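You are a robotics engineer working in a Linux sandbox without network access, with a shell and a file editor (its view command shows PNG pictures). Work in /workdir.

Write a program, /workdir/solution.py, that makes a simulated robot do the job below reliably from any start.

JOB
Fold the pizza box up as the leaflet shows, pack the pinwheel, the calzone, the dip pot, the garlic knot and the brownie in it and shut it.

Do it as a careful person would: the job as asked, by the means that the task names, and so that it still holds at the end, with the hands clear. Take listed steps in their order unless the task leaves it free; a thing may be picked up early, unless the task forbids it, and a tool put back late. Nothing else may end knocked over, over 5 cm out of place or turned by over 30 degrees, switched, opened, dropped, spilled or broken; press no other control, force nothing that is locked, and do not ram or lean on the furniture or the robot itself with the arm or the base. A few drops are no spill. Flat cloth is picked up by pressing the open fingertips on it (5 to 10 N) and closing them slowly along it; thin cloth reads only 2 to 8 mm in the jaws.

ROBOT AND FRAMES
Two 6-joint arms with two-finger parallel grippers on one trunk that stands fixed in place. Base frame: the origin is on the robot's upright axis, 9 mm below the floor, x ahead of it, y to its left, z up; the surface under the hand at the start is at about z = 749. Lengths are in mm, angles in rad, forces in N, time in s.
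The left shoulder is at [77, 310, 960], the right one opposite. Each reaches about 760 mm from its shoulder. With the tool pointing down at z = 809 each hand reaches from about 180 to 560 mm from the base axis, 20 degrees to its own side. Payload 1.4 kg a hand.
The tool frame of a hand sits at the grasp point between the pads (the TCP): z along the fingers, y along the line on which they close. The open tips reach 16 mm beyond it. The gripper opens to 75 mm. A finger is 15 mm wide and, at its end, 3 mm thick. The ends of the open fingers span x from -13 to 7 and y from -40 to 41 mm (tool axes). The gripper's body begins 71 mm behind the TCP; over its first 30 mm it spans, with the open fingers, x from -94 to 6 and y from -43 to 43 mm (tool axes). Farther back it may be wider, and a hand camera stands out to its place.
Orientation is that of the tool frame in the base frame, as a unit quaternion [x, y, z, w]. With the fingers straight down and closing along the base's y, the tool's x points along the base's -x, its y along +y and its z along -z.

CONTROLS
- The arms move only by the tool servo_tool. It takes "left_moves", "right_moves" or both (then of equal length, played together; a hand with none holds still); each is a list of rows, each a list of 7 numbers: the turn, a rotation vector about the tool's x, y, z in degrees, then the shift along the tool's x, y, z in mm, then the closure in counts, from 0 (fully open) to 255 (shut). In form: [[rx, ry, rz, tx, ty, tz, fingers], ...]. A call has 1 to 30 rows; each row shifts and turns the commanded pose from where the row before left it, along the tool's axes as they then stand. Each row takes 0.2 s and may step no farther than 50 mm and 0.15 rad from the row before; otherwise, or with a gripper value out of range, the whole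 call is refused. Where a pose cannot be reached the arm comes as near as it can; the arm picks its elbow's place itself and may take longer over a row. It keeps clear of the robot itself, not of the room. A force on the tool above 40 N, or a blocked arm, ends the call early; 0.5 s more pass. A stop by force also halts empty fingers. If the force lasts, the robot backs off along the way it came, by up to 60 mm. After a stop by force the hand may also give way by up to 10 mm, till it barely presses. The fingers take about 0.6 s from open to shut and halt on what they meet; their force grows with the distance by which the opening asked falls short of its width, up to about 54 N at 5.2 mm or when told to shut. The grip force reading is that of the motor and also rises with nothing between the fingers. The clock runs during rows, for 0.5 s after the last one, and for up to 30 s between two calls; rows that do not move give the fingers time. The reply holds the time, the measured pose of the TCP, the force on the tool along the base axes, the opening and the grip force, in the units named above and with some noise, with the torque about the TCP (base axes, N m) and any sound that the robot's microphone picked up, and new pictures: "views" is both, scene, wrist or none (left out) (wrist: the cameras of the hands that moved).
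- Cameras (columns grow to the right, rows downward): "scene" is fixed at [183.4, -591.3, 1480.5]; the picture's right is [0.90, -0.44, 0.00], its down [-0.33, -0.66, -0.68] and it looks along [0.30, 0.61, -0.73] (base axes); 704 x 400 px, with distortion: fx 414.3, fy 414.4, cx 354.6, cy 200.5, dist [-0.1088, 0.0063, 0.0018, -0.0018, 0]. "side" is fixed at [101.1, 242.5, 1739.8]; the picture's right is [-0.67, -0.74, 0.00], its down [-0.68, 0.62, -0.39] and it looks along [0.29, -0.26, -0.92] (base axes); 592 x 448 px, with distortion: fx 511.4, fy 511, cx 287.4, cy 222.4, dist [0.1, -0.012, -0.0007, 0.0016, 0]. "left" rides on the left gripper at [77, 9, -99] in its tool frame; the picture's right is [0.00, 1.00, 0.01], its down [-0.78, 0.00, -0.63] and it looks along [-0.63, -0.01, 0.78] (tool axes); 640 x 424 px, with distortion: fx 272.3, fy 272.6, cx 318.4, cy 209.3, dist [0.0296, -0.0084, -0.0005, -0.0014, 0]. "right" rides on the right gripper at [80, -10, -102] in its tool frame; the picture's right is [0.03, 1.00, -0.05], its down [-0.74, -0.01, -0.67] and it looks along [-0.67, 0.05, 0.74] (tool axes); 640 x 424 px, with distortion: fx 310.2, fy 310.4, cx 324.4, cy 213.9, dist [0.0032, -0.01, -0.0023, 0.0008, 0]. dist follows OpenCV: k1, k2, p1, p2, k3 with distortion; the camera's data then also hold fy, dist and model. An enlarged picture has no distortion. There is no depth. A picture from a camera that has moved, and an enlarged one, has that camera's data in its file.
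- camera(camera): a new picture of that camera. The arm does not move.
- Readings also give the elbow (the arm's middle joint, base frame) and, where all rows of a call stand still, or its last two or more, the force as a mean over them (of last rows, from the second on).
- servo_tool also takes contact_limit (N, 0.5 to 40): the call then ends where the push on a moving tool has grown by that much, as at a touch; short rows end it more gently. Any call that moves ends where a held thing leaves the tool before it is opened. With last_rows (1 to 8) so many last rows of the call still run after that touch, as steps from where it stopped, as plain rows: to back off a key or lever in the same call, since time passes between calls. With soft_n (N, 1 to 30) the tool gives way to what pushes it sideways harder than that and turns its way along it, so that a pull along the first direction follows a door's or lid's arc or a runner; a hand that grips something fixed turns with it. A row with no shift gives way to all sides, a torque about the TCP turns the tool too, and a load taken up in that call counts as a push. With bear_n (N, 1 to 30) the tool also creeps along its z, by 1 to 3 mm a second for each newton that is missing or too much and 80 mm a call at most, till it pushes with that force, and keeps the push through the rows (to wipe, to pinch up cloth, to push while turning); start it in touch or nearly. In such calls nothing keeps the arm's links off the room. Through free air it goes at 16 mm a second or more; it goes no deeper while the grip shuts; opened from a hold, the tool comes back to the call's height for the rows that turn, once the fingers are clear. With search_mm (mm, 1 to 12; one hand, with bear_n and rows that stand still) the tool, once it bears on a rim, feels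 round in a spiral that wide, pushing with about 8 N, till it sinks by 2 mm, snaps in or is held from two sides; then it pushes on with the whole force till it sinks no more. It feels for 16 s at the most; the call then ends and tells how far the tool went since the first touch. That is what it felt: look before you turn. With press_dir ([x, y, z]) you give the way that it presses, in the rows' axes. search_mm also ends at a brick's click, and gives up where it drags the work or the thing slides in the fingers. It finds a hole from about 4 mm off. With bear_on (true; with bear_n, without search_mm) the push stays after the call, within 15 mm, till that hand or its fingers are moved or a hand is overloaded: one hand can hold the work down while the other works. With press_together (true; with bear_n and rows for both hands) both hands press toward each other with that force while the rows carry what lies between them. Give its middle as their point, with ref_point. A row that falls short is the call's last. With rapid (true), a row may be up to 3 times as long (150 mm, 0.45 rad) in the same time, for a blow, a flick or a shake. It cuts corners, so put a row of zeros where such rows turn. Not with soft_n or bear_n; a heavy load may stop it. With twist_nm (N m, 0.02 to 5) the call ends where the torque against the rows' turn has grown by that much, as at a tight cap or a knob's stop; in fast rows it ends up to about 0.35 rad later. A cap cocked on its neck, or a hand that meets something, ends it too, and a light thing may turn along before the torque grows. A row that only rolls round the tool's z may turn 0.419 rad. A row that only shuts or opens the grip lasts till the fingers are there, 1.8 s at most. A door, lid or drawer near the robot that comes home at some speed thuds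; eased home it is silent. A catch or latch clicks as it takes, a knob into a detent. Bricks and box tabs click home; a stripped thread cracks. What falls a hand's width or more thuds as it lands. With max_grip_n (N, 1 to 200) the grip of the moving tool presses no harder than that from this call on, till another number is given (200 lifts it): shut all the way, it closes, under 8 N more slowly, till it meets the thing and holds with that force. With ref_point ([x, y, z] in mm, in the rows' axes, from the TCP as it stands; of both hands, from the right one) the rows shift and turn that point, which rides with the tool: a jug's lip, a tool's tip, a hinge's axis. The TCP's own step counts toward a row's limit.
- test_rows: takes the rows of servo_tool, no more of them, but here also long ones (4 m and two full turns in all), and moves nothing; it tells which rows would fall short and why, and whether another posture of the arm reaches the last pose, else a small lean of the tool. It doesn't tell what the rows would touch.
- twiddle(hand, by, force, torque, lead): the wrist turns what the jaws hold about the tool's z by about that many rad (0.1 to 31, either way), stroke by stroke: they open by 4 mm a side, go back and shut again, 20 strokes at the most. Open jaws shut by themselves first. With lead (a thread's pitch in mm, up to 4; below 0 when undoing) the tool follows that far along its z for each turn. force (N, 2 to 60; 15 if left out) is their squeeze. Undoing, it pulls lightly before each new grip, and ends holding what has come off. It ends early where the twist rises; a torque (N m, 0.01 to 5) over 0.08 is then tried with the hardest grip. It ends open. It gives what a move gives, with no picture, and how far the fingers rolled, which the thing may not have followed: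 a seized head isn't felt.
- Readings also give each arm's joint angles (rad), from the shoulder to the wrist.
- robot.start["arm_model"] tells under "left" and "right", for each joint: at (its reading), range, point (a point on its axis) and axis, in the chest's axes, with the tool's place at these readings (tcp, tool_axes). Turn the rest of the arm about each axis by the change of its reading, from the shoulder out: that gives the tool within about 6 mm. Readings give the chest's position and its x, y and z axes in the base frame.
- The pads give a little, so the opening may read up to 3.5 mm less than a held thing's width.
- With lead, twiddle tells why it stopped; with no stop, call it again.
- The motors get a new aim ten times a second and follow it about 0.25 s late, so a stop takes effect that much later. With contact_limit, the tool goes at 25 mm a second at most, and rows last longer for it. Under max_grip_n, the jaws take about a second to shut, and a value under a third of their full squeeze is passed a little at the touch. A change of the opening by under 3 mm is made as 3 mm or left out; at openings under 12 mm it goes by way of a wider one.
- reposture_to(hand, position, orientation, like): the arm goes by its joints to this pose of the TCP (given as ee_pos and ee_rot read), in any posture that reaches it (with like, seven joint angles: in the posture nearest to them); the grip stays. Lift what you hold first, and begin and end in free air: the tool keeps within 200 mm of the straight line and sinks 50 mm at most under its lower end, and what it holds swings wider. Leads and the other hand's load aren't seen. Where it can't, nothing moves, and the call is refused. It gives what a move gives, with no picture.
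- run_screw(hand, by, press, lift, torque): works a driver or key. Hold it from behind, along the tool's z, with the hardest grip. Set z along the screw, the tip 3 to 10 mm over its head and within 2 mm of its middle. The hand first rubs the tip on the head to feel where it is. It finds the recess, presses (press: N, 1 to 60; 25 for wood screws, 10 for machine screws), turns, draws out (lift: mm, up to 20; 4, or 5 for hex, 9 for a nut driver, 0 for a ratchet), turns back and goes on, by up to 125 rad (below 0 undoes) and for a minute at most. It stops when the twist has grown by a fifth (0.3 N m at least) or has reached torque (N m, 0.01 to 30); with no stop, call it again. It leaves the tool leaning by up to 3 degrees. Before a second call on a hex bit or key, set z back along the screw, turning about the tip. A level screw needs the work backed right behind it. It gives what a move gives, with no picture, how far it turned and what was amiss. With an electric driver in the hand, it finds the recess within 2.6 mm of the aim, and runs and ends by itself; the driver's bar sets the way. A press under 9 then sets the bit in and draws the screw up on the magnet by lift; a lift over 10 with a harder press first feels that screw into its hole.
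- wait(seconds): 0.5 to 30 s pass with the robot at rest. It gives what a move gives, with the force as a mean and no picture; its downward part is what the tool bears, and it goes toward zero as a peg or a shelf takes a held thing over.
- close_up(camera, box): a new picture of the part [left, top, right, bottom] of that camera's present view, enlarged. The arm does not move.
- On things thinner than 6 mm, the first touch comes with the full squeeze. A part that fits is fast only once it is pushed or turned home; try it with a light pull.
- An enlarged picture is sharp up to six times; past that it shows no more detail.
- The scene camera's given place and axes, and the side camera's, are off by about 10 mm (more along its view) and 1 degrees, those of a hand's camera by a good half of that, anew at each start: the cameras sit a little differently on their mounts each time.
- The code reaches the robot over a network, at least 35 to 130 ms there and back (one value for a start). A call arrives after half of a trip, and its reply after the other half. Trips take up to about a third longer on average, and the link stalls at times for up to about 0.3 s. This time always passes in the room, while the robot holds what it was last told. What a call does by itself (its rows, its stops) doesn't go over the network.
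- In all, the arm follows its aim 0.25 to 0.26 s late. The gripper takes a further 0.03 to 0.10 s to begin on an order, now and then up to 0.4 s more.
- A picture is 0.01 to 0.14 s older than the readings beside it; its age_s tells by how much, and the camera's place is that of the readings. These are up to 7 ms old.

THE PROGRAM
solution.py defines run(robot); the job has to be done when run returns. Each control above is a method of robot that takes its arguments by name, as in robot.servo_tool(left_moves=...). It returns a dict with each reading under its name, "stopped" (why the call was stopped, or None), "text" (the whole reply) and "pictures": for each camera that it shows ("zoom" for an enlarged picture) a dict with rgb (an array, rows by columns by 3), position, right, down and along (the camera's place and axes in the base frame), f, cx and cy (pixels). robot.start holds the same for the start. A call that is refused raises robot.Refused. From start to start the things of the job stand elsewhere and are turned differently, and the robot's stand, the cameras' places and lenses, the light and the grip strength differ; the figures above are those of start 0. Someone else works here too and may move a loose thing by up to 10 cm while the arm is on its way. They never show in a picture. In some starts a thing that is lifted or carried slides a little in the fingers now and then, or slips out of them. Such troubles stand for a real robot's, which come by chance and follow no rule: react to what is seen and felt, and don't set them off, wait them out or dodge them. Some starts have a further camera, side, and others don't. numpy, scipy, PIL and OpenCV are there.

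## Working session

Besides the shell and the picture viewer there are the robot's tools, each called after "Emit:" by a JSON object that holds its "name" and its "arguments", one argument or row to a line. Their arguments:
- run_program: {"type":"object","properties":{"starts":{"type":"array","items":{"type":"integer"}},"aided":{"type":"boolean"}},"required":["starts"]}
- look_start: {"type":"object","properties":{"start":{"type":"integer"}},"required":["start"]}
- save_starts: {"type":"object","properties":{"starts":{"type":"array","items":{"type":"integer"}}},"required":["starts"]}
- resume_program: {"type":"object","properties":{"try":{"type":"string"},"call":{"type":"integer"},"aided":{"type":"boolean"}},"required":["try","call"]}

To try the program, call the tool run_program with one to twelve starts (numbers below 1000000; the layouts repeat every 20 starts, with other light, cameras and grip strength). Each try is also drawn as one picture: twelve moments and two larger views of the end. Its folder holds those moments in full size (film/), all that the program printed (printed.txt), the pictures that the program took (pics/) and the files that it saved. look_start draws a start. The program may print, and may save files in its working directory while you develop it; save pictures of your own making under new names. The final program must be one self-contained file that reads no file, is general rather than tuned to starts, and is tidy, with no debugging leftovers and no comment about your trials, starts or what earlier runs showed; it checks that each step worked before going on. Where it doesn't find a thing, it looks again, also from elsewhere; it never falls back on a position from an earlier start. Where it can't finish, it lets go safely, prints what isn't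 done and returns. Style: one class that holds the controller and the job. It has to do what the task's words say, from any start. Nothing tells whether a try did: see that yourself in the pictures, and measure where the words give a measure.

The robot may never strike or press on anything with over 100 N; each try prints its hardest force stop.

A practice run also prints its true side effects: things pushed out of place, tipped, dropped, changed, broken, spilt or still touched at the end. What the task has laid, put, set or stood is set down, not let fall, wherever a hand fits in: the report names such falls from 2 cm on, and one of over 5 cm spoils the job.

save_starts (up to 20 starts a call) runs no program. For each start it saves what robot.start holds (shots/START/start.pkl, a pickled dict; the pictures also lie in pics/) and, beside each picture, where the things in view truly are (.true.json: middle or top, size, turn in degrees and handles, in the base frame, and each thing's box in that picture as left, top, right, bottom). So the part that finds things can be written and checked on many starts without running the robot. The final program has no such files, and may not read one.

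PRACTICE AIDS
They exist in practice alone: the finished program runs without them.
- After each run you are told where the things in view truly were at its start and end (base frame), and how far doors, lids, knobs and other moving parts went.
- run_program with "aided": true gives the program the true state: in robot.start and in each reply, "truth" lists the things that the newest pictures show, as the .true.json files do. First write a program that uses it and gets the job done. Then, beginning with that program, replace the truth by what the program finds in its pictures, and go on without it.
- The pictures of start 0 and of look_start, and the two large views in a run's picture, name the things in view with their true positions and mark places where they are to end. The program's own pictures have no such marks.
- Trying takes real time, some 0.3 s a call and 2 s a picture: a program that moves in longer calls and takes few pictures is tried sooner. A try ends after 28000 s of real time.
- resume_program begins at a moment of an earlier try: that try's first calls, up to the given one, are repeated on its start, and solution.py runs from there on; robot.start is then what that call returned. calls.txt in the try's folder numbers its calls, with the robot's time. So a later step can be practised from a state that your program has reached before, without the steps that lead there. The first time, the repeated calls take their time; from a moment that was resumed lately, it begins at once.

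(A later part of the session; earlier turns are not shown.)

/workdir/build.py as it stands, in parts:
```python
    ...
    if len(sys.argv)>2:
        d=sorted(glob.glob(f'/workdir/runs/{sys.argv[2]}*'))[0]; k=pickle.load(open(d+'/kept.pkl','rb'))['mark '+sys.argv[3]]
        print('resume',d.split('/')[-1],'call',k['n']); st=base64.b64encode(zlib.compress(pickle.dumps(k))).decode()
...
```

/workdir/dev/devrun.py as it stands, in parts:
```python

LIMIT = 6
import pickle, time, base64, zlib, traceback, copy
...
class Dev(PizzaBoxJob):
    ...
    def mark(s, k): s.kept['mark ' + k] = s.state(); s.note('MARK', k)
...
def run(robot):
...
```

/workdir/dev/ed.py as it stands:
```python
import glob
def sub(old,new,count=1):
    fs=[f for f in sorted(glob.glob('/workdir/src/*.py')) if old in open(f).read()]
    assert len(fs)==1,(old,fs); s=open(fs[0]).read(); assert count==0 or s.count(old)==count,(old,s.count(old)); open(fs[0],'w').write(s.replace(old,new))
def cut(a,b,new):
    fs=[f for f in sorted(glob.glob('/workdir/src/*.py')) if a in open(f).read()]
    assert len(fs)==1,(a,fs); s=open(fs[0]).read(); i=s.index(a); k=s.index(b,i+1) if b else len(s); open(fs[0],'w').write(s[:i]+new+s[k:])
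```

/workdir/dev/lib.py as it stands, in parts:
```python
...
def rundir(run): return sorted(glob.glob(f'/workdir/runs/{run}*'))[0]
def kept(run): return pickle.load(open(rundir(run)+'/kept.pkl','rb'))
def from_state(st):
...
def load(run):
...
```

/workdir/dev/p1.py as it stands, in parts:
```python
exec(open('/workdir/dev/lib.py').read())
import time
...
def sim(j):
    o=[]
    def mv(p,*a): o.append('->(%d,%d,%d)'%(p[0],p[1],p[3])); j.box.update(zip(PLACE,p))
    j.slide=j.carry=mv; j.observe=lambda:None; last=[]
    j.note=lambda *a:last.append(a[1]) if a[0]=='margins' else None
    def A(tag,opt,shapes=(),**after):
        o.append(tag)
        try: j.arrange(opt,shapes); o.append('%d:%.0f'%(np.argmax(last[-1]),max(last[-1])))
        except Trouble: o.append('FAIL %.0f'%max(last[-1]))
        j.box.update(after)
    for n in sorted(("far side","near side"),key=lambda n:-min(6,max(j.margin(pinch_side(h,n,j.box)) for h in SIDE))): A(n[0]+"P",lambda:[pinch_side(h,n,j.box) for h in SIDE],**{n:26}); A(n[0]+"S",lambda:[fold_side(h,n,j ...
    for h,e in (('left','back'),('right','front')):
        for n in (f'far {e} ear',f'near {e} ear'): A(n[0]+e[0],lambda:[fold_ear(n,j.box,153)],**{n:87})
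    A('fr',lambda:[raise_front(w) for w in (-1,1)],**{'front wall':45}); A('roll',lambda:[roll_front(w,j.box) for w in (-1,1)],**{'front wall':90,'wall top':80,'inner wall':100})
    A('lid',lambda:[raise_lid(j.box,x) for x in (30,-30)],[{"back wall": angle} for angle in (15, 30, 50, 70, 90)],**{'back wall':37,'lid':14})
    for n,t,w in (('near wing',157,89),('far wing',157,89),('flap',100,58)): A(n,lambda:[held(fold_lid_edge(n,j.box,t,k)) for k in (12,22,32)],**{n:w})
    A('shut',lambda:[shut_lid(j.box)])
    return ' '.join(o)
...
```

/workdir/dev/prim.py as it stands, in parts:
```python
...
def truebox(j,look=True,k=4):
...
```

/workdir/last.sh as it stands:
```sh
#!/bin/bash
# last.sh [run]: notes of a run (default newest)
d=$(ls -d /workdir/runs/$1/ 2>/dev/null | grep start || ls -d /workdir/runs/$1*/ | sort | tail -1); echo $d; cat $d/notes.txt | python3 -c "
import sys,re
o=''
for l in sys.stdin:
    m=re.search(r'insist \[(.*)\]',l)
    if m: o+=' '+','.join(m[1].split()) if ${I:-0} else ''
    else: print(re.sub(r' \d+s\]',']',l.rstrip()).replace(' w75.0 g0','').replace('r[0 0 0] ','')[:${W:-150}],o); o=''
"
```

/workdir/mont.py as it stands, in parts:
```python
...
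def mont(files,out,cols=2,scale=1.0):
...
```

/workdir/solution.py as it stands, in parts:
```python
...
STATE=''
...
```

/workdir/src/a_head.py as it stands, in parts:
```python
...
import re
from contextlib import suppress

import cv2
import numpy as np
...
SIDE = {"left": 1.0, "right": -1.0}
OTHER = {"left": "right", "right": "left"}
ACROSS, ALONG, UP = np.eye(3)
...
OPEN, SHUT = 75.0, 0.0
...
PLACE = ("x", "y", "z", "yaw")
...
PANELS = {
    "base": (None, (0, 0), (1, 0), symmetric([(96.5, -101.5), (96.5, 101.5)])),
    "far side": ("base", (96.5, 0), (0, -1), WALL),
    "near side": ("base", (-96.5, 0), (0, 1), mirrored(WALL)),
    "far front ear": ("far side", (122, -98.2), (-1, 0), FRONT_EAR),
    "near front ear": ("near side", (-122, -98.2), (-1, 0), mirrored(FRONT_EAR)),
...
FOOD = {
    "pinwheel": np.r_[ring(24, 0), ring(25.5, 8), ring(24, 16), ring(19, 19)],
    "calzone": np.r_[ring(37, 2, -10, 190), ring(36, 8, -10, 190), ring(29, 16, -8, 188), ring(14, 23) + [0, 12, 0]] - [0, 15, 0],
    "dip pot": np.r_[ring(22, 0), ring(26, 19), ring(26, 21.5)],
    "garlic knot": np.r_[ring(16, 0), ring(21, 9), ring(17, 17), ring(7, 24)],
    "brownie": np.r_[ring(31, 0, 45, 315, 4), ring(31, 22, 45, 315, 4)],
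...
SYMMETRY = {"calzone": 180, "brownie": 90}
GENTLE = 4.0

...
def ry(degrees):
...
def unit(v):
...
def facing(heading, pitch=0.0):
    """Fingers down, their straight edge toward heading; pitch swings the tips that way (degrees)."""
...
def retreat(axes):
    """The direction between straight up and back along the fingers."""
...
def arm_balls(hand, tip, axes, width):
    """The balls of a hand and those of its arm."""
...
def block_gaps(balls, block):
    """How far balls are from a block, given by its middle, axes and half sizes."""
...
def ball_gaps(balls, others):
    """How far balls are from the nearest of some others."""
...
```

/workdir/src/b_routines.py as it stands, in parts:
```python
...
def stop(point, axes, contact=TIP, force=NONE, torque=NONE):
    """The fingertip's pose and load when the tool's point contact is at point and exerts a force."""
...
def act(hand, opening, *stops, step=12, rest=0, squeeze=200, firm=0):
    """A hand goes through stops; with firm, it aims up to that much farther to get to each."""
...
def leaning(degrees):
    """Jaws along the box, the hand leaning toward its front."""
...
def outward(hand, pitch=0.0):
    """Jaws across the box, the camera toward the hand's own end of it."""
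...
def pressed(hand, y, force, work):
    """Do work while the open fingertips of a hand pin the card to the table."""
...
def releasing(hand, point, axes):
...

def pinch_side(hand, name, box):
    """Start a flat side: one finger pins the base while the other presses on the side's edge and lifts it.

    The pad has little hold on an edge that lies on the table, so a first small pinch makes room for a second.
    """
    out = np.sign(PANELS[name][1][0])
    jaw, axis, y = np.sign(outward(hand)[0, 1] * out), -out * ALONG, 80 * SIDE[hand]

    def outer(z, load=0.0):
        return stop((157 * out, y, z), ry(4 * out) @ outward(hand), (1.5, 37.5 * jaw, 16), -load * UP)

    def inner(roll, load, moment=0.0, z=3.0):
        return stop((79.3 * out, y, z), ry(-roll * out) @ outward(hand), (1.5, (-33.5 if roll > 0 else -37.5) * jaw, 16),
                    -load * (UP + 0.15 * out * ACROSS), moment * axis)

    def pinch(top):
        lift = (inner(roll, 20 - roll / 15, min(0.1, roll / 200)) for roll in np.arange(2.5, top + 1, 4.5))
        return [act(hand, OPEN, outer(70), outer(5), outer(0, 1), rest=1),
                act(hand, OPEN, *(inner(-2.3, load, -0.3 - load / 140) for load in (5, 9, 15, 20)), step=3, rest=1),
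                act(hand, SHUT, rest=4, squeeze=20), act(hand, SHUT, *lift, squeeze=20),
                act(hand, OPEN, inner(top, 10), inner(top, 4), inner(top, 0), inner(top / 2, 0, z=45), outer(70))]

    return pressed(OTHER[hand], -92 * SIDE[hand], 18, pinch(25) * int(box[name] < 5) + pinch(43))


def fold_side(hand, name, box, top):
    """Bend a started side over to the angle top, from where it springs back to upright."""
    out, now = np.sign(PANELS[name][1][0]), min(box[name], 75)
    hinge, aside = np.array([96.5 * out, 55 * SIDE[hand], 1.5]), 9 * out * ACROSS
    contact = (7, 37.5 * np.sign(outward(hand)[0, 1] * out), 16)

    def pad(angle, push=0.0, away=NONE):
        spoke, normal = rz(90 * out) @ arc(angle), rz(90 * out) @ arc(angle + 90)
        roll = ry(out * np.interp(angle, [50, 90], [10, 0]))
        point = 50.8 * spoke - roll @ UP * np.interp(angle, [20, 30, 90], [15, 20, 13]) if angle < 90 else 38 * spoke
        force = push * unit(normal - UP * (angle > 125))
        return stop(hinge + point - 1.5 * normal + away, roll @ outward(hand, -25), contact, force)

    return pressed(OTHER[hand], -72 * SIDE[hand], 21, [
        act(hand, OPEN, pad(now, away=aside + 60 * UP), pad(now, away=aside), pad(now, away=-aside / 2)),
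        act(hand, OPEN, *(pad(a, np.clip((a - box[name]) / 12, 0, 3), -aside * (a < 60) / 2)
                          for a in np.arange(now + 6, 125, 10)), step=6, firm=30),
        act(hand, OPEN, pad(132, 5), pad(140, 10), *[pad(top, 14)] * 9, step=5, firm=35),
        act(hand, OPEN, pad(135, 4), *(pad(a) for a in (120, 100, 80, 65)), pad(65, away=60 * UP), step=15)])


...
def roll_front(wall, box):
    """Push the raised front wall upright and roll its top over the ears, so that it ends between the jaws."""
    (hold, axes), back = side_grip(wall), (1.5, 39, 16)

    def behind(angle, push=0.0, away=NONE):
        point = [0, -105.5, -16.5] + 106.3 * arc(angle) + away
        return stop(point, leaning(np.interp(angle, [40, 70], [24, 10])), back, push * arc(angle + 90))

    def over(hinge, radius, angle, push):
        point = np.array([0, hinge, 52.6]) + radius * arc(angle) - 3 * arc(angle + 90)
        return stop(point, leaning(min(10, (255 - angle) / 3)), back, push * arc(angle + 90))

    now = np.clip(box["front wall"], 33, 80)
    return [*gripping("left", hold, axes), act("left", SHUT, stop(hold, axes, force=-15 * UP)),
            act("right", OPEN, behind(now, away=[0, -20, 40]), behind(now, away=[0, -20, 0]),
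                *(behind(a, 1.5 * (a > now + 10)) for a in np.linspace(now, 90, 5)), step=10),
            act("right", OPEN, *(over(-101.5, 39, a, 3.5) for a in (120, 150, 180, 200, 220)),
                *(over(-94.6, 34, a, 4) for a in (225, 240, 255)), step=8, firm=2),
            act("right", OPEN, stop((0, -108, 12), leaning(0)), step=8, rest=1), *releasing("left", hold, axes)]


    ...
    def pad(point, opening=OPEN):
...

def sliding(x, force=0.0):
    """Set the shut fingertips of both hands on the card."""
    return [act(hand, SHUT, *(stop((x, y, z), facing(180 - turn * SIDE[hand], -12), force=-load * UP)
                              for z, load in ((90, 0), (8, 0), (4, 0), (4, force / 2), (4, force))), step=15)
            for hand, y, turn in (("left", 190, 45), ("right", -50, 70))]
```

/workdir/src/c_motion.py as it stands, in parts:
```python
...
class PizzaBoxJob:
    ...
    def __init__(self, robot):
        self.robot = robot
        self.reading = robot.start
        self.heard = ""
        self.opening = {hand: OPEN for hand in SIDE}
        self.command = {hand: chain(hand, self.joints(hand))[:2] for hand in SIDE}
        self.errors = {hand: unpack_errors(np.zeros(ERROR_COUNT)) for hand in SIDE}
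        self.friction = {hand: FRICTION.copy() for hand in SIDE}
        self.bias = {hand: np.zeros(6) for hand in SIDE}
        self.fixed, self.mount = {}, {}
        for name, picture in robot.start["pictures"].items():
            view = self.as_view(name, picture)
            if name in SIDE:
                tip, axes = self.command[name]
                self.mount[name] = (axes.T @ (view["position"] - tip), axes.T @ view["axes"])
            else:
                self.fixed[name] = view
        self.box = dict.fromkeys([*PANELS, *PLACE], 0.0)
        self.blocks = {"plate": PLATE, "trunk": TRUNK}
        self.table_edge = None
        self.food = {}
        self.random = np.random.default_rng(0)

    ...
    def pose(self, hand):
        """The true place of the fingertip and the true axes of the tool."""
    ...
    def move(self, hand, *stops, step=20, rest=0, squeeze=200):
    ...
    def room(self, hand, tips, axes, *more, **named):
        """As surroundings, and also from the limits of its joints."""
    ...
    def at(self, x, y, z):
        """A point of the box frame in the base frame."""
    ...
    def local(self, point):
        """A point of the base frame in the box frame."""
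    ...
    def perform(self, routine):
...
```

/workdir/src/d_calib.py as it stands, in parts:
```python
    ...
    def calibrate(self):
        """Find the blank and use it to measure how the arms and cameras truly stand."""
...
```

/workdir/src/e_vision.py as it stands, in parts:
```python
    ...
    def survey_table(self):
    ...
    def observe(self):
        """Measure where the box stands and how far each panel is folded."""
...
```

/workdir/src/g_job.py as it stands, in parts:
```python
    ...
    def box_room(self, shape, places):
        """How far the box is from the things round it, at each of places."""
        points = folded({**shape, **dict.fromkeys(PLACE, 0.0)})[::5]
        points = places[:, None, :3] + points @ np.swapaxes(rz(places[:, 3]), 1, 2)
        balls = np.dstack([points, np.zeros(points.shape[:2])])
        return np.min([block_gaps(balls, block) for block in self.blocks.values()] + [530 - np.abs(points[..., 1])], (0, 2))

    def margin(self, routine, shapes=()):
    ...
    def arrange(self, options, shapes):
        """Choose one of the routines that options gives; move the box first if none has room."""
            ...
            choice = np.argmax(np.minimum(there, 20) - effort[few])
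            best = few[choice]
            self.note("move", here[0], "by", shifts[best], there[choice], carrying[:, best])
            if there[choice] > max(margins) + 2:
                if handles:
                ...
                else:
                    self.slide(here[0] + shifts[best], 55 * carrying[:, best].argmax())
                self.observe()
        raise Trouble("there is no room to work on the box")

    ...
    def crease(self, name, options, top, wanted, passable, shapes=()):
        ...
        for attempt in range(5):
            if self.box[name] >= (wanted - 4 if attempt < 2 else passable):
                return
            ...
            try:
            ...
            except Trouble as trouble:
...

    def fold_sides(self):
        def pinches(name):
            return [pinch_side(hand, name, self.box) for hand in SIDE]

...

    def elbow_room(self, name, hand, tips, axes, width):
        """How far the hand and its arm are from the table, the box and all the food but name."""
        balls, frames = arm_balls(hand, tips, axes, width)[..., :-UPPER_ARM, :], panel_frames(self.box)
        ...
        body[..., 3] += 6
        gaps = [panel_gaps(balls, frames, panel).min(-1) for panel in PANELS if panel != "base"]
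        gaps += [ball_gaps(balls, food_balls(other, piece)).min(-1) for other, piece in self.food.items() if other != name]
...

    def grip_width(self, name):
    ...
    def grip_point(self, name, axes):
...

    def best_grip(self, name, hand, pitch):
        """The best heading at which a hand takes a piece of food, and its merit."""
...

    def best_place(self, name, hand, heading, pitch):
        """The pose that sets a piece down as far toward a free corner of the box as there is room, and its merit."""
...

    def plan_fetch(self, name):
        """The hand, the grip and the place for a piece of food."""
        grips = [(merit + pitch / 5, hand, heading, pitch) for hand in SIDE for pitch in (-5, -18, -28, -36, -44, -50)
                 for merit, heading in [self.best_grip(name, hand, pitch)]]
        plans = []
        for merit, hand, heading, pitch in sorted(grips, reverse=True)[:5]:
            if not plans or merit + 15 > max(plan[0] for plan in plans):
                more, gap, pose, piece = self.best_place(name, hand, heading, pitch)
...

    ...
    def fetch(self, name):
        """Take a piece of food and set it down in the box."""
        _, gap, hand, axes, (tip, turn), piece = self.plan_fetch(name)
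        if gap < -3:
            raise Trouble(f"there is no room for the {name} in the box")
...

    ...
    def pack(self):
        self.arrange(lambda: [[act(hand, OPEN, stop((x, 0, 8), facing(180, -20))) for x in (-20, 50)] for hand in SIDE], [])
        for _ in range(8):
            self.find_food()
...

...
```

```bash
cd /workdir && for s in 12 15 3 11 13; do echo == $s; W=95 ./last.sh 059_start$s | sed -n '/MARK front up/,/seen/p' | tail -n +7 | grep -v "^\[[0-9]*\] L" | cut -c1-120; done
```

```text
== 12
[765] R [5 -108 30] e[5 14 8] r[4 -1 0] w74.9 g0 | wt=97 iw=39 
[767] R [6 -97 23] e[6 11 11] r[3 0 0] w74.9 g0 | iw=35 
[767] MARK rolled 
[769] R [7 -91 24] e[7 7 14] r[2 -1 0] w19.1 g57 | wt=95 iw=65 
[771] R [8 -91 25] e[8 7 15] r[3 0 1] w19.1 g57 | nfe=92 ffe=92 front=91 wt=88 iw=73 
[773] R [12 -89 26] e[12 9 16] r[5 1 2] w19.9 g57 | wt=86 iw=75 X=375 
[775] R [16 -86 29] e[16 12 19] r[6 1 3] w21.1 g57 | wt=85 iw=77 X=378 Y=117 YAW=-13 
[777] R [6 -100 27] e[6 -2 17] r[-1 -1 0] w9.4 g57 | nfe=90 ffe=90 wt=58 iw=121 X=372 Y=109 YAW 
[779] R [11 -96 27] e[11 2 17] r[2 0 1] w10.1 g57 | wt=73 iw=108 X=375 Y=112 YAW=-16 
[781] R [8 -100 30] e[8 -2 20] r[0 -1 -1] w10.5 g57 | wt=54 iw=122 Y=107 YAW=-18 
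[783] !! ['heard: click, click'] 
[783] R [16 -95 27] e[16 3 17] r[3 0 2] w12.9 g57 | ns=89 wt=86 iw=95 X=380 Y=113 YAW=-15 
[785] R [11 -95 30] e[11 3 16] r[0 -2 1] w8.6 g57 | ns=90 wt=65 iw=115 X=377 
[787] R [1 -93 90] e[1 5 1] r[1 0 0] w40.6 g0 | ns=89 nfe=87 ffe=87 front=52 wt=53 iw=65 
[797] seen | 
== 15
[743] R [3 -104 31] e[3 18 10] r[4 -1 1] | fs=90 wt=97 iw=31 
[745] R [4 -99 29] e[4 9 17] r[3 0 0] | 
[745] MARK rolled 
[747] R [5 -92 28] e[5 6 18] r[2 -1 0] w17.4 g60 | wt=95 iw=65 
[749] R [6 -90 29] e[6 8 19] r[4 0 0] w17.4 g59 | front=90 wt=88 iw=73 Y=129 YAW=-11 
[751] R [10 -87 30] e[10 11 20] r[6 1 1] w18.2 g60 | nfe=92 ffe=92 wt=87 iw=74 X=399 Y=131 
[753] R [21 -83 31] e[21 15 21] r[8 0 2] w19.0 g60 | wt=86 iw=76 X=402 Y=137 YAW=-9 
[755] R [4 -96 34] e[4 2 24] r[0 -1 -1] w9.5 g60 | ns=91 nfe=90 ffe=90 wt=56 iw=121 X=398 Y=126 
[757] R [7 -93 31] e[7 5 21] r[3 1 0] w9.5 g60 | wt=71 iw=109 Y=130 YAW=-12 
[759] R [3 -98 34] e[3 0 24] r[0 -1 -1] w10.4 g60 | wt=53 iw=122 Y=124 YAW=-14 
[761] !! ['heard: click, click'] 
[761] R [17 -91 31] e[17 7 21] r[6 0 1] w11.5 g60 | wt=80 iw=101 X=401 Y=135 YAW=-10 
[763] R [5 -91 34] e[5 7 20] r[2 -2 0] w8.4 g60 | wt=63 iw=117 X=399 Y=131 YAW=-12 
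[765] R [-1 -94 90] e[-1 4 1] r[1 0 0] w40.6 g0 | ns=90 nfe=87 ffe=87 front=52 wt=54 iw=66 
[775] seen | 
== 3
[847] R [-4 -117 23] e[-4 5 1] r[2 2 0] w74.9 g3 | fs=90 wt=98 iw=58 
[849] R [-4 -103 15] e[-4 5 3] r[1 1 0] w74.6 g0 | wt=96 iw=49 
[849] MARK rolled 
[851] R [-3 -98 12] e[-3 0 2] r[0 1 0] w8.6 g51 | fs=89 wt=75 iw=105 
[853] R [-3 -97 11] e[-3 1 1] r[2 1 0] w8.8 g51 | front=90 wt=78 iw=102 
[855] !! ['heard: click, click'] 
[855] R [-1 -97 12] e[-1 1 2] r[5 0 0] w9.9 g52 | wt=81 iw=100 X=375 
[857] R [-4 -96 10] e[-4 2 -4] r[-1 1 0] w8.6 g51 | 
[859] R [6 -95 88] e[6 3 -1] r[0 -1 0] w39.5 g0 | 
[871] seen | 
== 11
[774] R [1 -118 25] e[1 4 4] r[2 0 1] w74.9 g0 | fs=90 ffe=90 front=90 wt=98 iw=57 
[776] R [0 -105 14] e[0 3 2] r[2 0 0] w74.9 g0 | wt=96 iw=50 
[776] MARK rolled 
[778] R [0 -98 13] e[0 0 3] r[1 0 0] w8.6 g55 | ns=89 fs=88 wt=74 iw=106 
[780] R [0 -97 13] e[0 1 3] r[3 1 0] w8.6 g54 | wt=76 iw=104 
[782] R [3 -96 13] e[3 2 3] r[6 1 1] w9.4 g54 | wt=79 iw=101 X=402 YAW=2 
[784] !! ['heard: click, click'] 
[784] R [6 -94 17] e[6 4 7] r[8 1 2] w10.8 g54 | wt=82 iw=99 bw=1 X=404 Y=-121 
[786] R [0 -97 15] e[0 1 1] r[0 1 0] w8.6 g54 | wt=79 iw=101 X=400 Y=-124 YAW=0 
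[788] R [3 -97 87] e[3 1 -2] r[0 -1 1] w39.6 g0 | iw=100 
[800] seen | 
== 13
[706] R [-4 -115 36] e[-4 7 14] r[3 1 1] w75.0 g1 | fs=90 ffe=91 front=90 wt=98 iw=38 
[708] R [-1 -99 21] e[-1 9 9] r[2 0 0] w74.9 g1 | wt=97 
[708] MARK rolled 
[710] R [2 -94 17] e[2 4 7] r[1 0 0] w17.2 g45 | wt=79 iw=88 
[712] R [2 -98 18] e[2 0 8] r[2 0 0] w9.0 g51 | wt=70 iw=110 
[714] R [4 -96 18] e[4 2 8] r[5 1 1] w9.8 g52 | wt=72 iw=108 Y=-12 YAW=15 
[716] R [7 -96 18] e[7 2 8] r[7 1 2] w12.0 g51 | wt=79 iw=101 X=399 Y=-10 
[718] R [8 -95 18] e[8 3 8] r[-3 -2 2] w8.8 g52 | wt=78 iw=103 
[720] R [5 -96 17] e[5 2 7] r[4 0 1] w9.2 g52 | wt=81 iw=100 Y=-12 
[722] R [5 -98 17] e[5 0 7] r[-4 -2 1] w9.4 g51 | wt=78 iw=102 Y=-14 
[724] R [9 -96 17] e[9 2 7] r[7 0 2] w11.8 g51 | wt=89 iw=92 X=401 Y=-11 
[726] R [8 -96 19] e[8 2 5] r[0 -2 1] w8.6 g50 | wt=79 iw=102 
[728] R [-2 -95 82] e[-2 3 -7] r[0 1 1] w39.6 g0 | iw=100 
[740] seen | 
```

```bash
cd /workdir && cat > dev/si.py <<'EOF'
import sys,re,glob,subprocess,os
for d in sorted(glob.glob(f'/workdir/runs/{sys.argv[1]}*')):
    L=subprocess.run(['./last.sh',os.path.basename(d)],env={**os.environ,'I':'1','W':'200'},capture_output=True,text=True).stdout.split('\n'); cur=''
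    for i,l in enumerate(L):
        if re.search('first|AGAIN',l): cur=l
        v=re.findall(r'(-?\d+,-?\d+,-?\d+,\d+)',l)
        if 'side' in cur and len(v)==int(sys.argv[2]) and not re.search(r'\d,-?\d+,',L[i+1]):
            print(d[-2:],cur.split()[2],l.split()[1],' '.join(v[k] for k in (0,1,2,4,-1)),'|',l.split('|')[1].split('  ')[0],'>',L[i+1].split('|')[-1][:7])
EOF
python3 dev/si.py 059 11
```

```text
10 near R 16,0,4,0 28,1,15,0 32,2,14,1 11,5,4,7 -4,5,3,8 |  ns=136 nfe=-3 nbe=-3 X=477 Y=-92 YAW=16 >  ns=80 
10 far R -6,-1,-1,0 -3,-3,2,0 -5,-1,1,1 -3,-2,2,1 2,1,-3,2 |  fs=144 ffe=-22 fbe=-22 X=394 Y=-108 YAW=2 >  fs=86 
11 far R -13,1,-1,0 -6,0,3,0 -7,0,2,0 -3,1,1,1 0,1,-1,2 |  fs=143 ffe=-20 fbe=-20 X=367 Y=-125 YAW=-14 >  fs=85 
11 near L 5,-2,4,0 7,0,7,0 10,0,4,0 9,-1,6,0 4,-3,5,3 |  ns=138 nfe=-7 nbe=-7 X=392 YAW=-10 >  ns=82 
11 near R 2,0,2,0 2,0,2,0 5,0,-2,0 3,0,2,0 2,0,1,1 |  ns=151 nfe=-48 nbe=-48 X=394 >  ns=91 
12 far L 0,-1,-2,0 2,2,-2,0 3,1,-2,0 5,0,2,0 7,-2,1,0 |  fs=156 ffe=-65 fbe=-65 >  fs=93 
12 near L 3,2,0,0 1,1,1,0 3,1,1,0 2,1,1,0 2,1,0,0 |  ns=144 nfe=-23 nbe=-23 X=366 >  ns=86 
13 near R 22,5,10,0 27,10,20,0 29,10,15,2 16,15,12,6 9,17,11,7 |  ns=105 X=408 Y=35 YAW=17 >  ns=61 
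13 near R 12,0,3,0 12,1,9,0 13,1,8,0 14,0,10,2 14,1,10,3 |  ns=137 nfe=-4 nbe=-4 X=412 >  ns=81 
13 far L -2,1,-2,0 -2,2,-2,0 -1,-1,-1,0 1,-1,1,0 0,1,2,0 |  fs=151 ffe=-45 fbe=-45 >  fs=89 
15 far R -1,1,-2,0 2,0,-1,0 3,2,-1,0 3,1,0,0 4,2,2,0 |  fs=153 ffe=-52 fbe=-52 >  fs=91 
15 near L 10,0,3,0 8,0,5,0 9,0,4,0 10,0,5,0 2,-1,0,2 |  ns=140 nfe=-12 nbe=-12 X=379 >  ns=83 
15 near R 2,1,2,0 4,1,1,0 7,0,-3,0 5,0,0,0 0,4,4,1 |  ns=156 nfe=-66 nbe=-65 Y=114 >  ns=93 
19 far R 45,9,9,0 35,6,12,0 48,8,7,0 49,9,10,0 50,10,10,0 |  >  
19 far R 0,1,2,0 -3,0,-1,0 -2,-1,-1,0 -1,-2,0,0 0,1,1,0 |  fs=143 ffe=-20 fbe=-20 >  fs=85 
19 near R 20,1,4,0 22,-1,10,0 19,-1,12,1 10,0,5,2 4,1,3,4 |  ns=138 nfe=-7 nbe=-7 X=378 Y=-183 YAW=16 >  ns=82 
19 near R 0,2,1,0 2,2,0,0 4,2,-3,0 3,2,0,0 -1,1,3,0 |  ns=156 nfe=-66 nbe=-66 >  ns=94 
t3 far L -8,0,-1,0 -4,-1,0,0 -4,-2,0,0 -4,-2,1,0 -3,-1,3,0 |  fs=146 ffe=-26 fbe=-26 >  fs=87 
t3 near R 15,0,4,0 15,-1,10,0 10,0,2,0 5,0,4,1 2,0,3,2 |  ns=143 nfe=-18 nbe=-18 X=377 YAW=14 >  ns=85 
t6 far L -7,3,-2,0 -4,2,-1,0 -5,0,-1,0 -5,0,0,0 0,0,-1,0 |  fs=145 ffe=-24 fbe=-24 X=317 >  fs=86 
t6 near R 16,1,5,0 22,2,10,0 27,3,14,1 -1,4,0,8 -2,1,4,7 |  ns=133 nfe=-4 nbe=-4 X=406 Y=-105 YAW=19 >  ns=83 
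t6 near R -2,2,1,0 -1,2,0,0 2,2,-3,0 0,2,-2,0 -5,1,3,0 |  ns=158 nfe=-71 nbe=-71 >  ns=94 
```

```bash
cd /workdir && cat > /tmp/e.py <<'EOF'
import sys; sys.path.insert(0,'/workdir/dev')
from ed import *
cut('def pinch_side(hand, name, box):','def fold_side(','''def pinch_side(hand, name):
    """Start a flat side: one finger drags over the base, so the other presses on the side's edge, and lifts it."""
    out = np.sign(PANELS[name][1][0])
    jaw, axis, y = np.sign(outward(hand)[0, 1] * out), -out * ALONG, 80 * SIDE[hand]

    def outer(x, z, load=0.0):
        return stop((x * out, y, z), ry(4.5 * out) @ outward(hand), (1.5, 37.5 * jaw, 16),
                    -load * (UP + out * ACROSS * (x < 150)))

    def inner(opening, roll, load, z=3.0):
        moment = min(0.1, roll / 200) if roll > 0 else -0.3 - load / 140
        return stop((min(146 - opening + roll / 10, 95) * out, y, z), ry(-roll * out) @ outward(hand),
                    (1.5, -opening / 2 * jaw, 16), -load * (UP + 0.16 * out * ACROSS), moment * axis)

    lift = zip(69 - 3.2 * np.arange(9), (-2.3, 2.5, 7, 12, 17, 23, 30, 37, 45))
    return pressed(OTHER[hand], -92 * SIDE[hand], 15, [
        act(hand, OPEN, outer(156, 80), outer(156, 5), outer(156, 0, 1), rest=1),
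        act(hand, OPEN, outer(147, 0, 2), *(inner(OPEN, -2.3, load) for load in (6, 10, 15, 19)), step=4, rest=1),
        *(act(hand, opening, inner(opening, roll, 19 - roll / 12), rest=int(roll < 0)) for opening, roll in lift),
        act(hand, 47, inner(47, 45, 9), inner(47, 45, 4), inner(47, 45, 0), inner(47, 35, 0, z=15)),
        act(hand, OPEN, inner(60, 25, 0, z=30), outer(156, 80))])


''')
sub('pinch_side(hand, name, self.box)','pinch_side(hand, name)')
sub('''np.array([96.5 * out, 55 * SIDE[hand], 1.5]), 9 * out * ACROSS''','''np.array([96.5 * out, 55 * SIDE[hand], 1.5]), out * ACROSS''')
sub('force = push * unit(normal - UP * (angle > 125))','force = push * unit(normal - UP * np.clip(angle / 8 - 17, 0, 1))')
cut('''        act(hand, OPEN, pad(now, away=aside + 60 * UP)''','''        act(hand, OPEN, pad(135, 4)''','''        act(hand, OPEN, pad(now, away=14 * aside + 60 * UP), pad(now, away=14 * aside), pad(now, away=-4 * aside)),
        act(hand, OPEN, *(pad(a, np.clip((a - box[name]) / 12, 0, 3.5), -4 * aside * (a < 60))
                          for a in np.arange(135, now + 3, -10)[::-1]), step=6, firm=30),
        act(hand, OPEN, pad(138, 5), pad(141, 7), pad(144, 10), *[pad(top, 14)] * 8, step=5, firm=35),
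''')
sub('''            act("right", OPEN, stop((0, -108, 12), leaning(0)), step=8, rest=1), *releasing("left", hold, axes)]
''','''            act("right", OPEN, stop((0, -112, 14), leaning(0), force=-2 * UP), step=8, rest=1),
            *releasing("left", hold, axes)]
''')
cut('''        self.heard = ""
        for lean in''','''        self.observe()
        if not self.locked''','''        self.heard, foot = "", np.array([0, -98, 9])
        for farthest in (-15, -20, -20):
            self.perform([act("right", 34, *[stop(foot + 2 * ALONG, leaning(0))] * 4, firm=20), act("right", SHUT, rest=4)])
            for lean in range(-5, farthest - 1, -5):
                self.perform([act("right", SHUT, stop(foot, leaning(lean)), rest=1)])
                if self.heard.count("click") > 1:
                    break
            self.move("right", self.pose("right"))
            if self.heard.count("click") > 1:
                break
        self.perform([act("right", 40, *(stop(foot + z * UP, leaning(-5)) for z in (3, 3, 80)), step=20), *routine[-2:]])
''')
sub('if self.box[name] >= (wanted - 4 if attempt < 2 else passable):','if self.box[name] >= ((wanted + passable) / 2 if attempt < 2 else passable):')
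EOF
python3 /tmp/e.py; sed -i 's/pinch_side(h,n,j.box)/pinch_side(h,n)/g' dev/p1.py; sed -i 's/^LIMIT = 6/LIMIT = 10/' dev/devrun.py; for s in 10 19; do echo == $s; I=1 W=120 ./last.sh 059_start$s | sed -n '/MARK flap/,$p' | cut -c1-170 | tail -n 32; done
```

```text
== 10
[1034] MARK flap 
[1034] margins [-35.5, 54.4] 
[1040] seen | 
[1048] food {pin: [197 176   3], cal: [209 254   3], dip: [177  97   3], gar: [185   6   3], bro: [184 354   3]} 
[1048]   plan pinwheel left 136.0 -44 3.74 -0.12 -0.22 [40. 52.  3.] 
[1055]   spot [0. 0. 0.] 0 
[1064]   spot [0. 0. 0.] 0  0,-4,4,0 -3,-1,-1,0 2,-2,3,0 -2,3,-4,0
[1072]   at grip [3.3 0.4 4.1]  2,-2,2,0 0,1,0,0 -1,3,-4,0 -3,0,-4,0
[1074]   gripped 46.4 49.0 
[1091]   at place [1.6 0.3 3.3] 46.4  0,-2,2,0 0,-2,2,0 0,-2,2,0 -1,-1,0,0 -2,0,-3,0
[1096]   spot [ 4.1  1.1 -0.5] 0 
[1096]   plan calzone left 116.0 -44 -37.2 10.8 5.15 [-28.  52.   3.] 
[1101]   spot [0. 0. 0.] 0 
[1110]   spot [0. 0. 0.] 0  -3,-4,0,0 1,0,2,0 -2,0,-1,0 -1,0,5,0
[1118]   at grip [3.4 2.6 4.3]  0,-4,5,0 -1,-1,-1,0 -11,4,-11,0 -4,-2,-4,0
[1120]   gripped 0.00 46.0 
[1122] TROUBLE the calzone has slipped from the fingers 
[1122]     if s.robot.troubles > LIMIT: raise RuntimeError('too many troubles') 
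RuntimeError: too many troubles 
 
[1122] real 2236.0 cpu 66.8 
== 19
[1420]   at grip [ 0.9  1.7 -3.7]  3,1,3,0 -3,0,-8,0 0,0,3,0 -1,-2,4,0
[1422]   gripped 40.2 42.0 
[1441]   at place [-0.4 -1.3 -1.3] 40.2  2,-1,2,0 1,0,0,0 2,0,0,0 0,0,1,0 1,1,1,0
[1446]   spot [2.2 0.5 0.5] 0 
[1446]   plan brownie left 96.0 -5 12.3 -252.0 -39.0 [-24.   4.   3.] 
[1446]   plan brownie left 96.0 -18 9.73 -251.1 -38.9 [-24.   8.   3.] 
[1446]   plan brownie left 96.0 -28 7.73 2.26 11.3 [-4. 12.  3.] 
[1446]   plan brownie left 188.0 -36 6.80 2.40 13.0 [ 0. -4.  3.] 
[1446]   plan brownie left 96.0 -44 4.07 1.39 6.93 [ 0. 20.  3.] 
[1455]   spot [ 0. -1.  0.] 0 
[1464]   spot [0. 0. 0.] 0  -2,-4,-2,0 -2,-1,-1,0 -1,-2,-1,0 -2,-1,-1,0
[1472]   at grip [ 1.9  0.9 -0.3]  -1,-4,-2,0 -2,-2,-3,0 -3,-1,-2,0 -2,-1,0,0
[1474]   gripped 42.2 46.0 
[1476] !! stopped in row 8 (left hand): the held thing left the tool; the commanded pose is now the measured one 
[1476] TROUBLE the brownie has slipped from the fingers 
[1492] seen | 
[1500] food {pin: [-51  56   3], cal: [48 51  3], dip: [-54 -41   3], gar: [ 54 -55   3], bro: [203 354   4]} 
[1500]   plan brownie left 96.0 -5 13.0 -252.0 -39.0 [-20.   8.   3.] 
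[1500]   plan brownie left 96.0 -18 10.4 -251.1 -38.9 [-24.   8.   3.] 
[1500]   plan brownie left 96.0 -28 8.40 2.24 11.2 [-4. 12.  3.] 
[1500]   plan brownie left 96.0 -36 6.80 2.40 12.1 [-4. -0.  3.] 
[1500]   plan brownie left 96.0 -44 4.74 1.31 6.56 [ 0. 24.  3.] 
[1505]   spot [0. 0. 0.] 5 
[1514]   spot [0. 0. 0.] 5  -3,-2,-5,0 -1,-2,-1,0 -1,0,-1,0 -1,0,0,0
[1522]   at grip [2.3 0.8 1.1]  0,-4,-1,0 -3,-1,-2,0 -2,-1,-1,0 -2,0,-1,0
[1524]   gripped 42.1 46.0 
[1526] !! stopped in row 7 (left hand): the held thing left the tool; the commanded pose is now the measured one 
[1528] TROUBLE the brownie has slipped from the fingers 
[1528]     if s.robot.troubles > LIMIT: raise RuntimeError('too many troubles') 
RuntimeError: too many troubles 
 
[1528] real 2881.6 cpu 116.3 
```

```bash
cd /workdir && cat > /tmp/t.py <<'EOF'
exec(open('/workdir/dev/lib.py').read())
np.set_printoptions(precision=0)
log=load('059_start19'); fs=[]
for e in log:
    if 1463<=e['n']<=1482 or 1513<=e['n']<=1528:
        t=[t for t in e.get('truth') or [] if t['name']=='brownie']
        if e['n'] in(1464,1472,1474,1476,1478,1480,1522,1524,1526,1528): print(e['n'],e['call'],e['left_ee_pos'],e['left_gripper_width'],e['left_gripper_force'],t and (t[0]['centre'],t[0]['yaw'],t[0].get('tilt'),t[0]['size']),re.findall('heard.*',e['text']))
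        if e.get('pictures'): fs.append(next(iter(e['pictures'].values()))['file'])
for e in load('059_start10'):
    if e['n'] in (1101,1110) and e.get('pictures'): fs.append(next(iter(e['pictures'].values()))['file'])
os.system('python3 mont.py /tmp/m.png 2 0.8 '+' '.join(fs))
EOF
python3 /tmp/t.py; grep -h -A1 gripped runs/059*/notes.txt | grep -E "gripped" | awk '{printf "%s/%s ",$4,$5}'; echo; grep -h "at place" runs/059*/notes.txt | awk '{printf "%s ",$NF}'
```

```text
46.4/49.0 0.00/46.0 46.1/48.0 64.1/46.0 51.1/53.0 42.8/45.0 39.6/45.0 45.2/47.0 36.7/42.0 53.3/55.0 38.0/40.0 39.6/44.0 50.6/53.0 35.0/42.0 52.2/55.0 40.2/42.0 42.2/46.0 42.1/46.0 49.1/52.0 43.2/45.0 50.2/51.0 43.2/45.0 35.1/43.0 
46.4 46.1 64.1 51.1 42.8 39.6 45.2 36.5 53.4 38.0 36.7 50.9 35.0 52.2 40.2 49.1 43.2 50.2 43.2 35.1 Traceback (most recent call last):
  File "/tmp/t.py", line 7, in <module>
    if e['n'] in(1464,1472,1474,1476,1478,1480,1522,1524,1526,1528): print(e['n'],e['call'],e['left_ee_pos'],e['left_gripper_width'],e['left_gripper_force'],t and (t[0]['centre'],t[0]['yaw'],t[0].get('tilt'),t[0]['size']),re.findall('heard.*',e['text']))
                                                                                            ~^^^^^^^^^^^^^^^
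KeyError: 'left_ee_pos'
```

View /tmp/m.png

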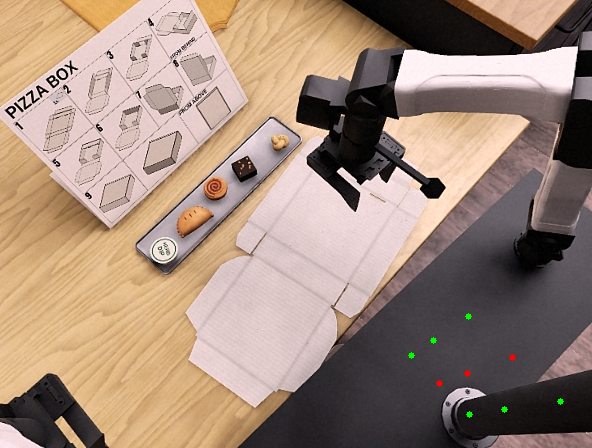

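```bash
cd /workdir && sed -i "s/e\['left_ee_pos'\],e\['left_gripper_width'\],e\['left_gripper_force'\]/e.get('left_ee_pos'),e.get('left_gripper_width'),e.get('left_gripper_force')/" /tmp/t.py && python3 /tmp/t.py
```

```text
1464 camera None None None ([510.0, 176.0, 763.0], 98.0, 0, [46.0, 46.0, 24.0]) []
1472 servo_tool [513.1, 174.2, 774.2] 67.8 0.0 ([510.0, 176.0, 763.0], 98.0, 0, [46.0, 46.0, 24.0]) []
1474 servo_tool [512.9, 173.6, 774.3] 42.2 3.0 ([512.0, 176.0, 763.0], 97.0, 0, [46.0, 46.0, 24.0]) []
1476 servo_tool [510.7, 190.7, 842.0] 19.0 0.0 ([509.0, 184.0, 765.0], 96.0, 5, [46.0, 46.0, 24.0]) []
1478 servo_tool [510.7, 190.9, 842.1] 0.0 25.9 ([509.0, 184.0, 765.0], 96.0, 5, [46.0, 46.0, 24.0]) []
1480 servo_tool [514.3, 190.8, 881.4] 20.0 0.0 ([509.0, 184.0, 765.0], 96.0, 5, [46.0, 46.0, 24.0]) []
1522 servo_tool [511.4, 182.8, 773.8] 68.0 0.0 ([509.0, 184.0, 765.0], 96.0, 5, [46.0, 46.0, 24.0]) []
1524 servo_tool [511.3, 181.7, 772.8] 42.1 2.0 ([511.0, 184.0, 765.0], 96.0, 6, [46.0, 46.0, 24.0]) []
1526 servo_tool [509.9, 195.5, 828.4] 18.9 0.1 ([508.0, 187.0, 765.0], 95.0, 6, [46.0, 46.0, 24.0]) []
1528 servo_tool [511.5, 202.7, 854.5] 0.0 32.2 ([508.0, 187.0, 765.0], 95.0, 6, [46.0, 46.0, 24.0]) []
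```

View /tmp/m.png

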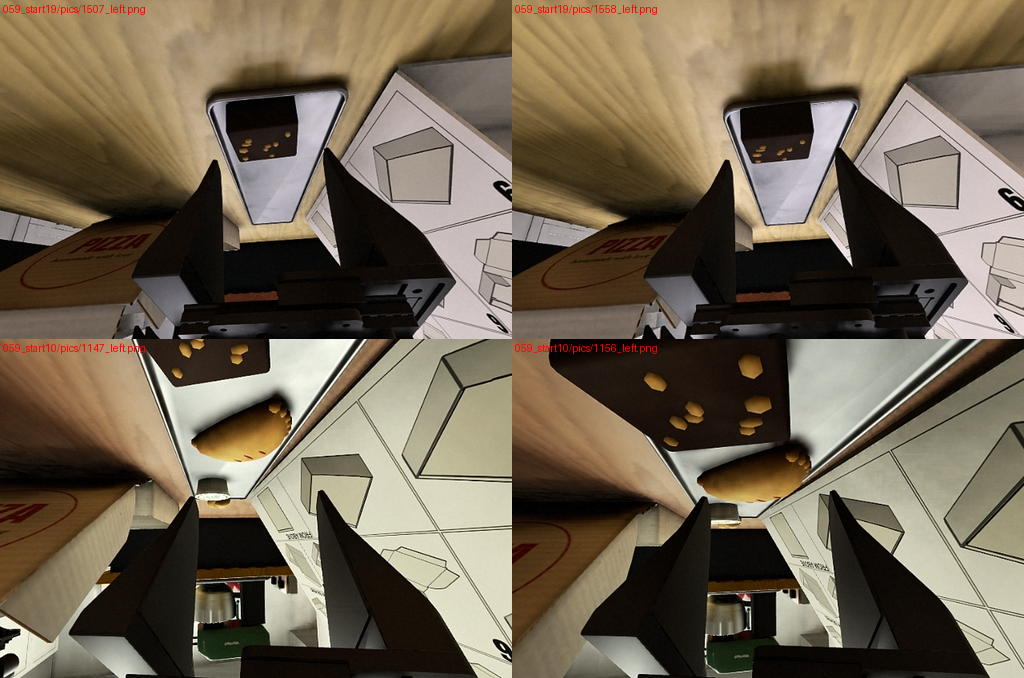

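```bash
cd /workdir && cat > /tmp/e.py <<'EOF'
import sys; sys.path.insert(0,'/workdir/dev')
from ed import *
sub('GENTLE = 4.0','GENTLE = 5.5')
sub('''        self.table_edge = None
''','''        self.table_edge = None
        self.reserved = []
''')
sub('''        return np.min([block_gaps(balls, block) for block in self.blocks.values()] + [530 - np.abs(points[..., 1])], (0, 2))
''','''        gaps = [block_gaps(balls, block) for block in self.blocks.values()] + [ball_gaps(balls, arm) - 8 for arm in self.reserved]
        return np.min([*gaps, 530 - np.abs(points[..., 1])], (0, 2))
''')
sub('''    def elbow_room(self, name, hand, tips, axes, width):
        """How far the hand and its arm are from the table, the box and all the food but name."""''','''    def elbow_room(self, name, hand, tips, axes, width, panels=PANELS):
        """How far the hand and its arm are from the table, panels of the box and all the food but name."""''')
sub('''for panel in PANELS if panel != "base"]''','''for panel in panels if panel != "base"]''')
cut('    def best_grip(self, name, hand, pitch):','    def best_place(','''    def grips(self, name, panels=PANELS):
        """The ways to take a piece of food past these panels, the best first: merit, hand, heading and pitch."""
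        headings, period, grips = np.arange(0, 360, 4.0), SYMMETRY.get(name, 1), []
        askew = np.abs((headings - self.food[name][3] + period / 2) % period - period / 2)
        opening = min(OPEN, self.grip_width(name) + 22)
        for hand, pitch in product(SIDE, (-5, -18, -28, -36, -44, -50)):
            axes = facing(headings, pitch)
            tips = [self.grip_point(name, axes) + back * retreat(axes) for back in (0, 20, 45, 75)]
            gaps = np.min([self.room(hand, tip, axes, opening, apart=("tray", "food")) for tip in tips[::3]]
                          + [self.elbow_room(name, hand, tip, axes, opening, panels) for tip in tips], 0)
            merits = np.minimum(gaps, 14) + 6 * np.minimum(gaps - 4, 0) - askew * period / 270 + pitch / 5
            grips.append((merits.max(), hand, headings[merits.argmax()], pitch))
        return sorted(grips, reverse=True)

    def make_way(self, name):
        """See to it that the box is within reach of the hand that takes a piece of food, and not in its way."""
        grip, unhindered = self.grips(name)[0], self.grips(name, ())[0]
        _, hand, heading, pitch = grip if grip[0] > min(0, unhindered[0] - 3) else unhindered
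        axes, yaw = facing(heading, pitch), self.box["yaw"]
        packed = {other: self.local(self.food[other][:3]) for other in filter(self.packed, FOOD)}
        self.reserved = [arm_balls(hand, self.grip_point(name, axes) + back * retreat(axes), axes, OPEN) for back in (0, 60)]
        try:
            self.arrange(lambda: [reaching(hand)], [])
        finally:
            self.reserved = []
            for other, place in packed.items():
                self.food[other][:4] = *self.at(*place), self.food[other][3] + self.box["yaw"] - yaw

''')
cut('''        grips = [(merit + pitch / 5, hand''','''            if not plans or''','''        plans = []
        for merit, hand, heading, pitch in self.grips(name)[:5]:
''')
sub('''        _, gap, hand, axes, (tip, turn), piece = self.plan_fetch(name)
''','''        self.mark("fetch " + name)
        self.make_way(name)
        _, gap, hand, axes, (tip, turn), piece = self.plan_fetch(name)
''')
sub('''        self.arrange(lambda: [[act(hand, OPEN, stop((x, 0, 8), facing(180, -20))) for x in (-20, 50)] for hand in SIDE], [])
''','')
sub('''def sliding(x, force=0.0):''','''def reaching(hand):
    """Reach into the four corners of the box."""
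    return [act(hand, OPEN, *(stop((x, y, 8), facing(180 - 35 * SIDE[hand], -30)) for x in (-20, 50) for y in (-45, 45)))]


def sliding(x, force=0.0):''')
sub('''from contextlib import suppress
''','''from contextlib import suppress
from itertools import product
''')
s=open('/workdir/build.py').read()
s=s.replace("k=pickle.load(open(d+'/kept.pkl','rb'))['mark '+sys.argv[3]]","k=[e['state'] for e in pickle.load(open(d+'/log.pkl','rb')) if e['n']==int(sys.argv[3])][0] if sys.argv[3].isdigit() else pickle.load(open(d+'/kept.pkl','rb'))['mark '+sys.argv[3]]")
open('/workdir/build.py','w').write(s)
EOF
python3 /tmp/e.py; cat > dev/x9.py <<'EOF'
def experiment(j):
    if not STATE: j.calibrate(); truebox(j); j.survey_table(); j.mark("cal")
    j.fold_sides()
EOF
cat > /tmp/t.py <<'EOF'
exec(open('/workdir/dev/lib.py').read())
np.set_printoptions(precision=0)
e=[e for e in pickle.load(open(rundir('059_start10')+'/log.pkl','rb')) if e['n']==1055][0]
j=from_state(e['state']); j.reserved=[]
def mv(p,*a): print('->',p); j.box.update(zip(PLACE,p))
j.carry=mv; j.observe=lambda:None; j.note=lambda *a:None
import time
for n in FOOD:
    t=time.time(); print(n,j.grips(n)[0],j.grips(n,())[0]); j.make_way(n); p=j.plan_fetch(n); print('  ',p[:3],j.local(p[-1][:3]),time.time()-t); j.food[n]=p[-1]
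EOF
python3 /tmp/t.py | sed 's/np.float64//g; s/\([0-9]\.[0-9]\)[0-9]*/\1/g'; python3 build.py x9
```

```text
pinwheel ((0.2), 'left', (132.0), -44) ((3.7), 'left', (136.0), -44)
-> [431. -66. 743.  21.]
   ((18.6), (5.7), 'left') [ 56. -52.   3.] 10.5
calzone ((-28.8), 'left', (188.0), -36) ((-17.5), 'left', (208.0), -44)
   ((-16.2), (8.8), 'left') [-48.  40.   3.] 4.2
dip pot ((3.7), 'right', (236.0), -44) ((3.7), 'right', (172.0), -44)
   ((18.7), (6.1), 'right') [56. 56.  3.] 4.1
garlic knot ((3.7), 'right', (200.0), -44) ((3.7), 'right', (184.0), -44)
   ((16.0), (5.3), 'right') [-44. -44.   3.] 4.3
brownie ((8.0), 'left', (120.0), -28) ((8.0), 'left', (120.0), -28)
   ((10.4), (12.1), 'left') [8. 8. 3.] 7.1
```

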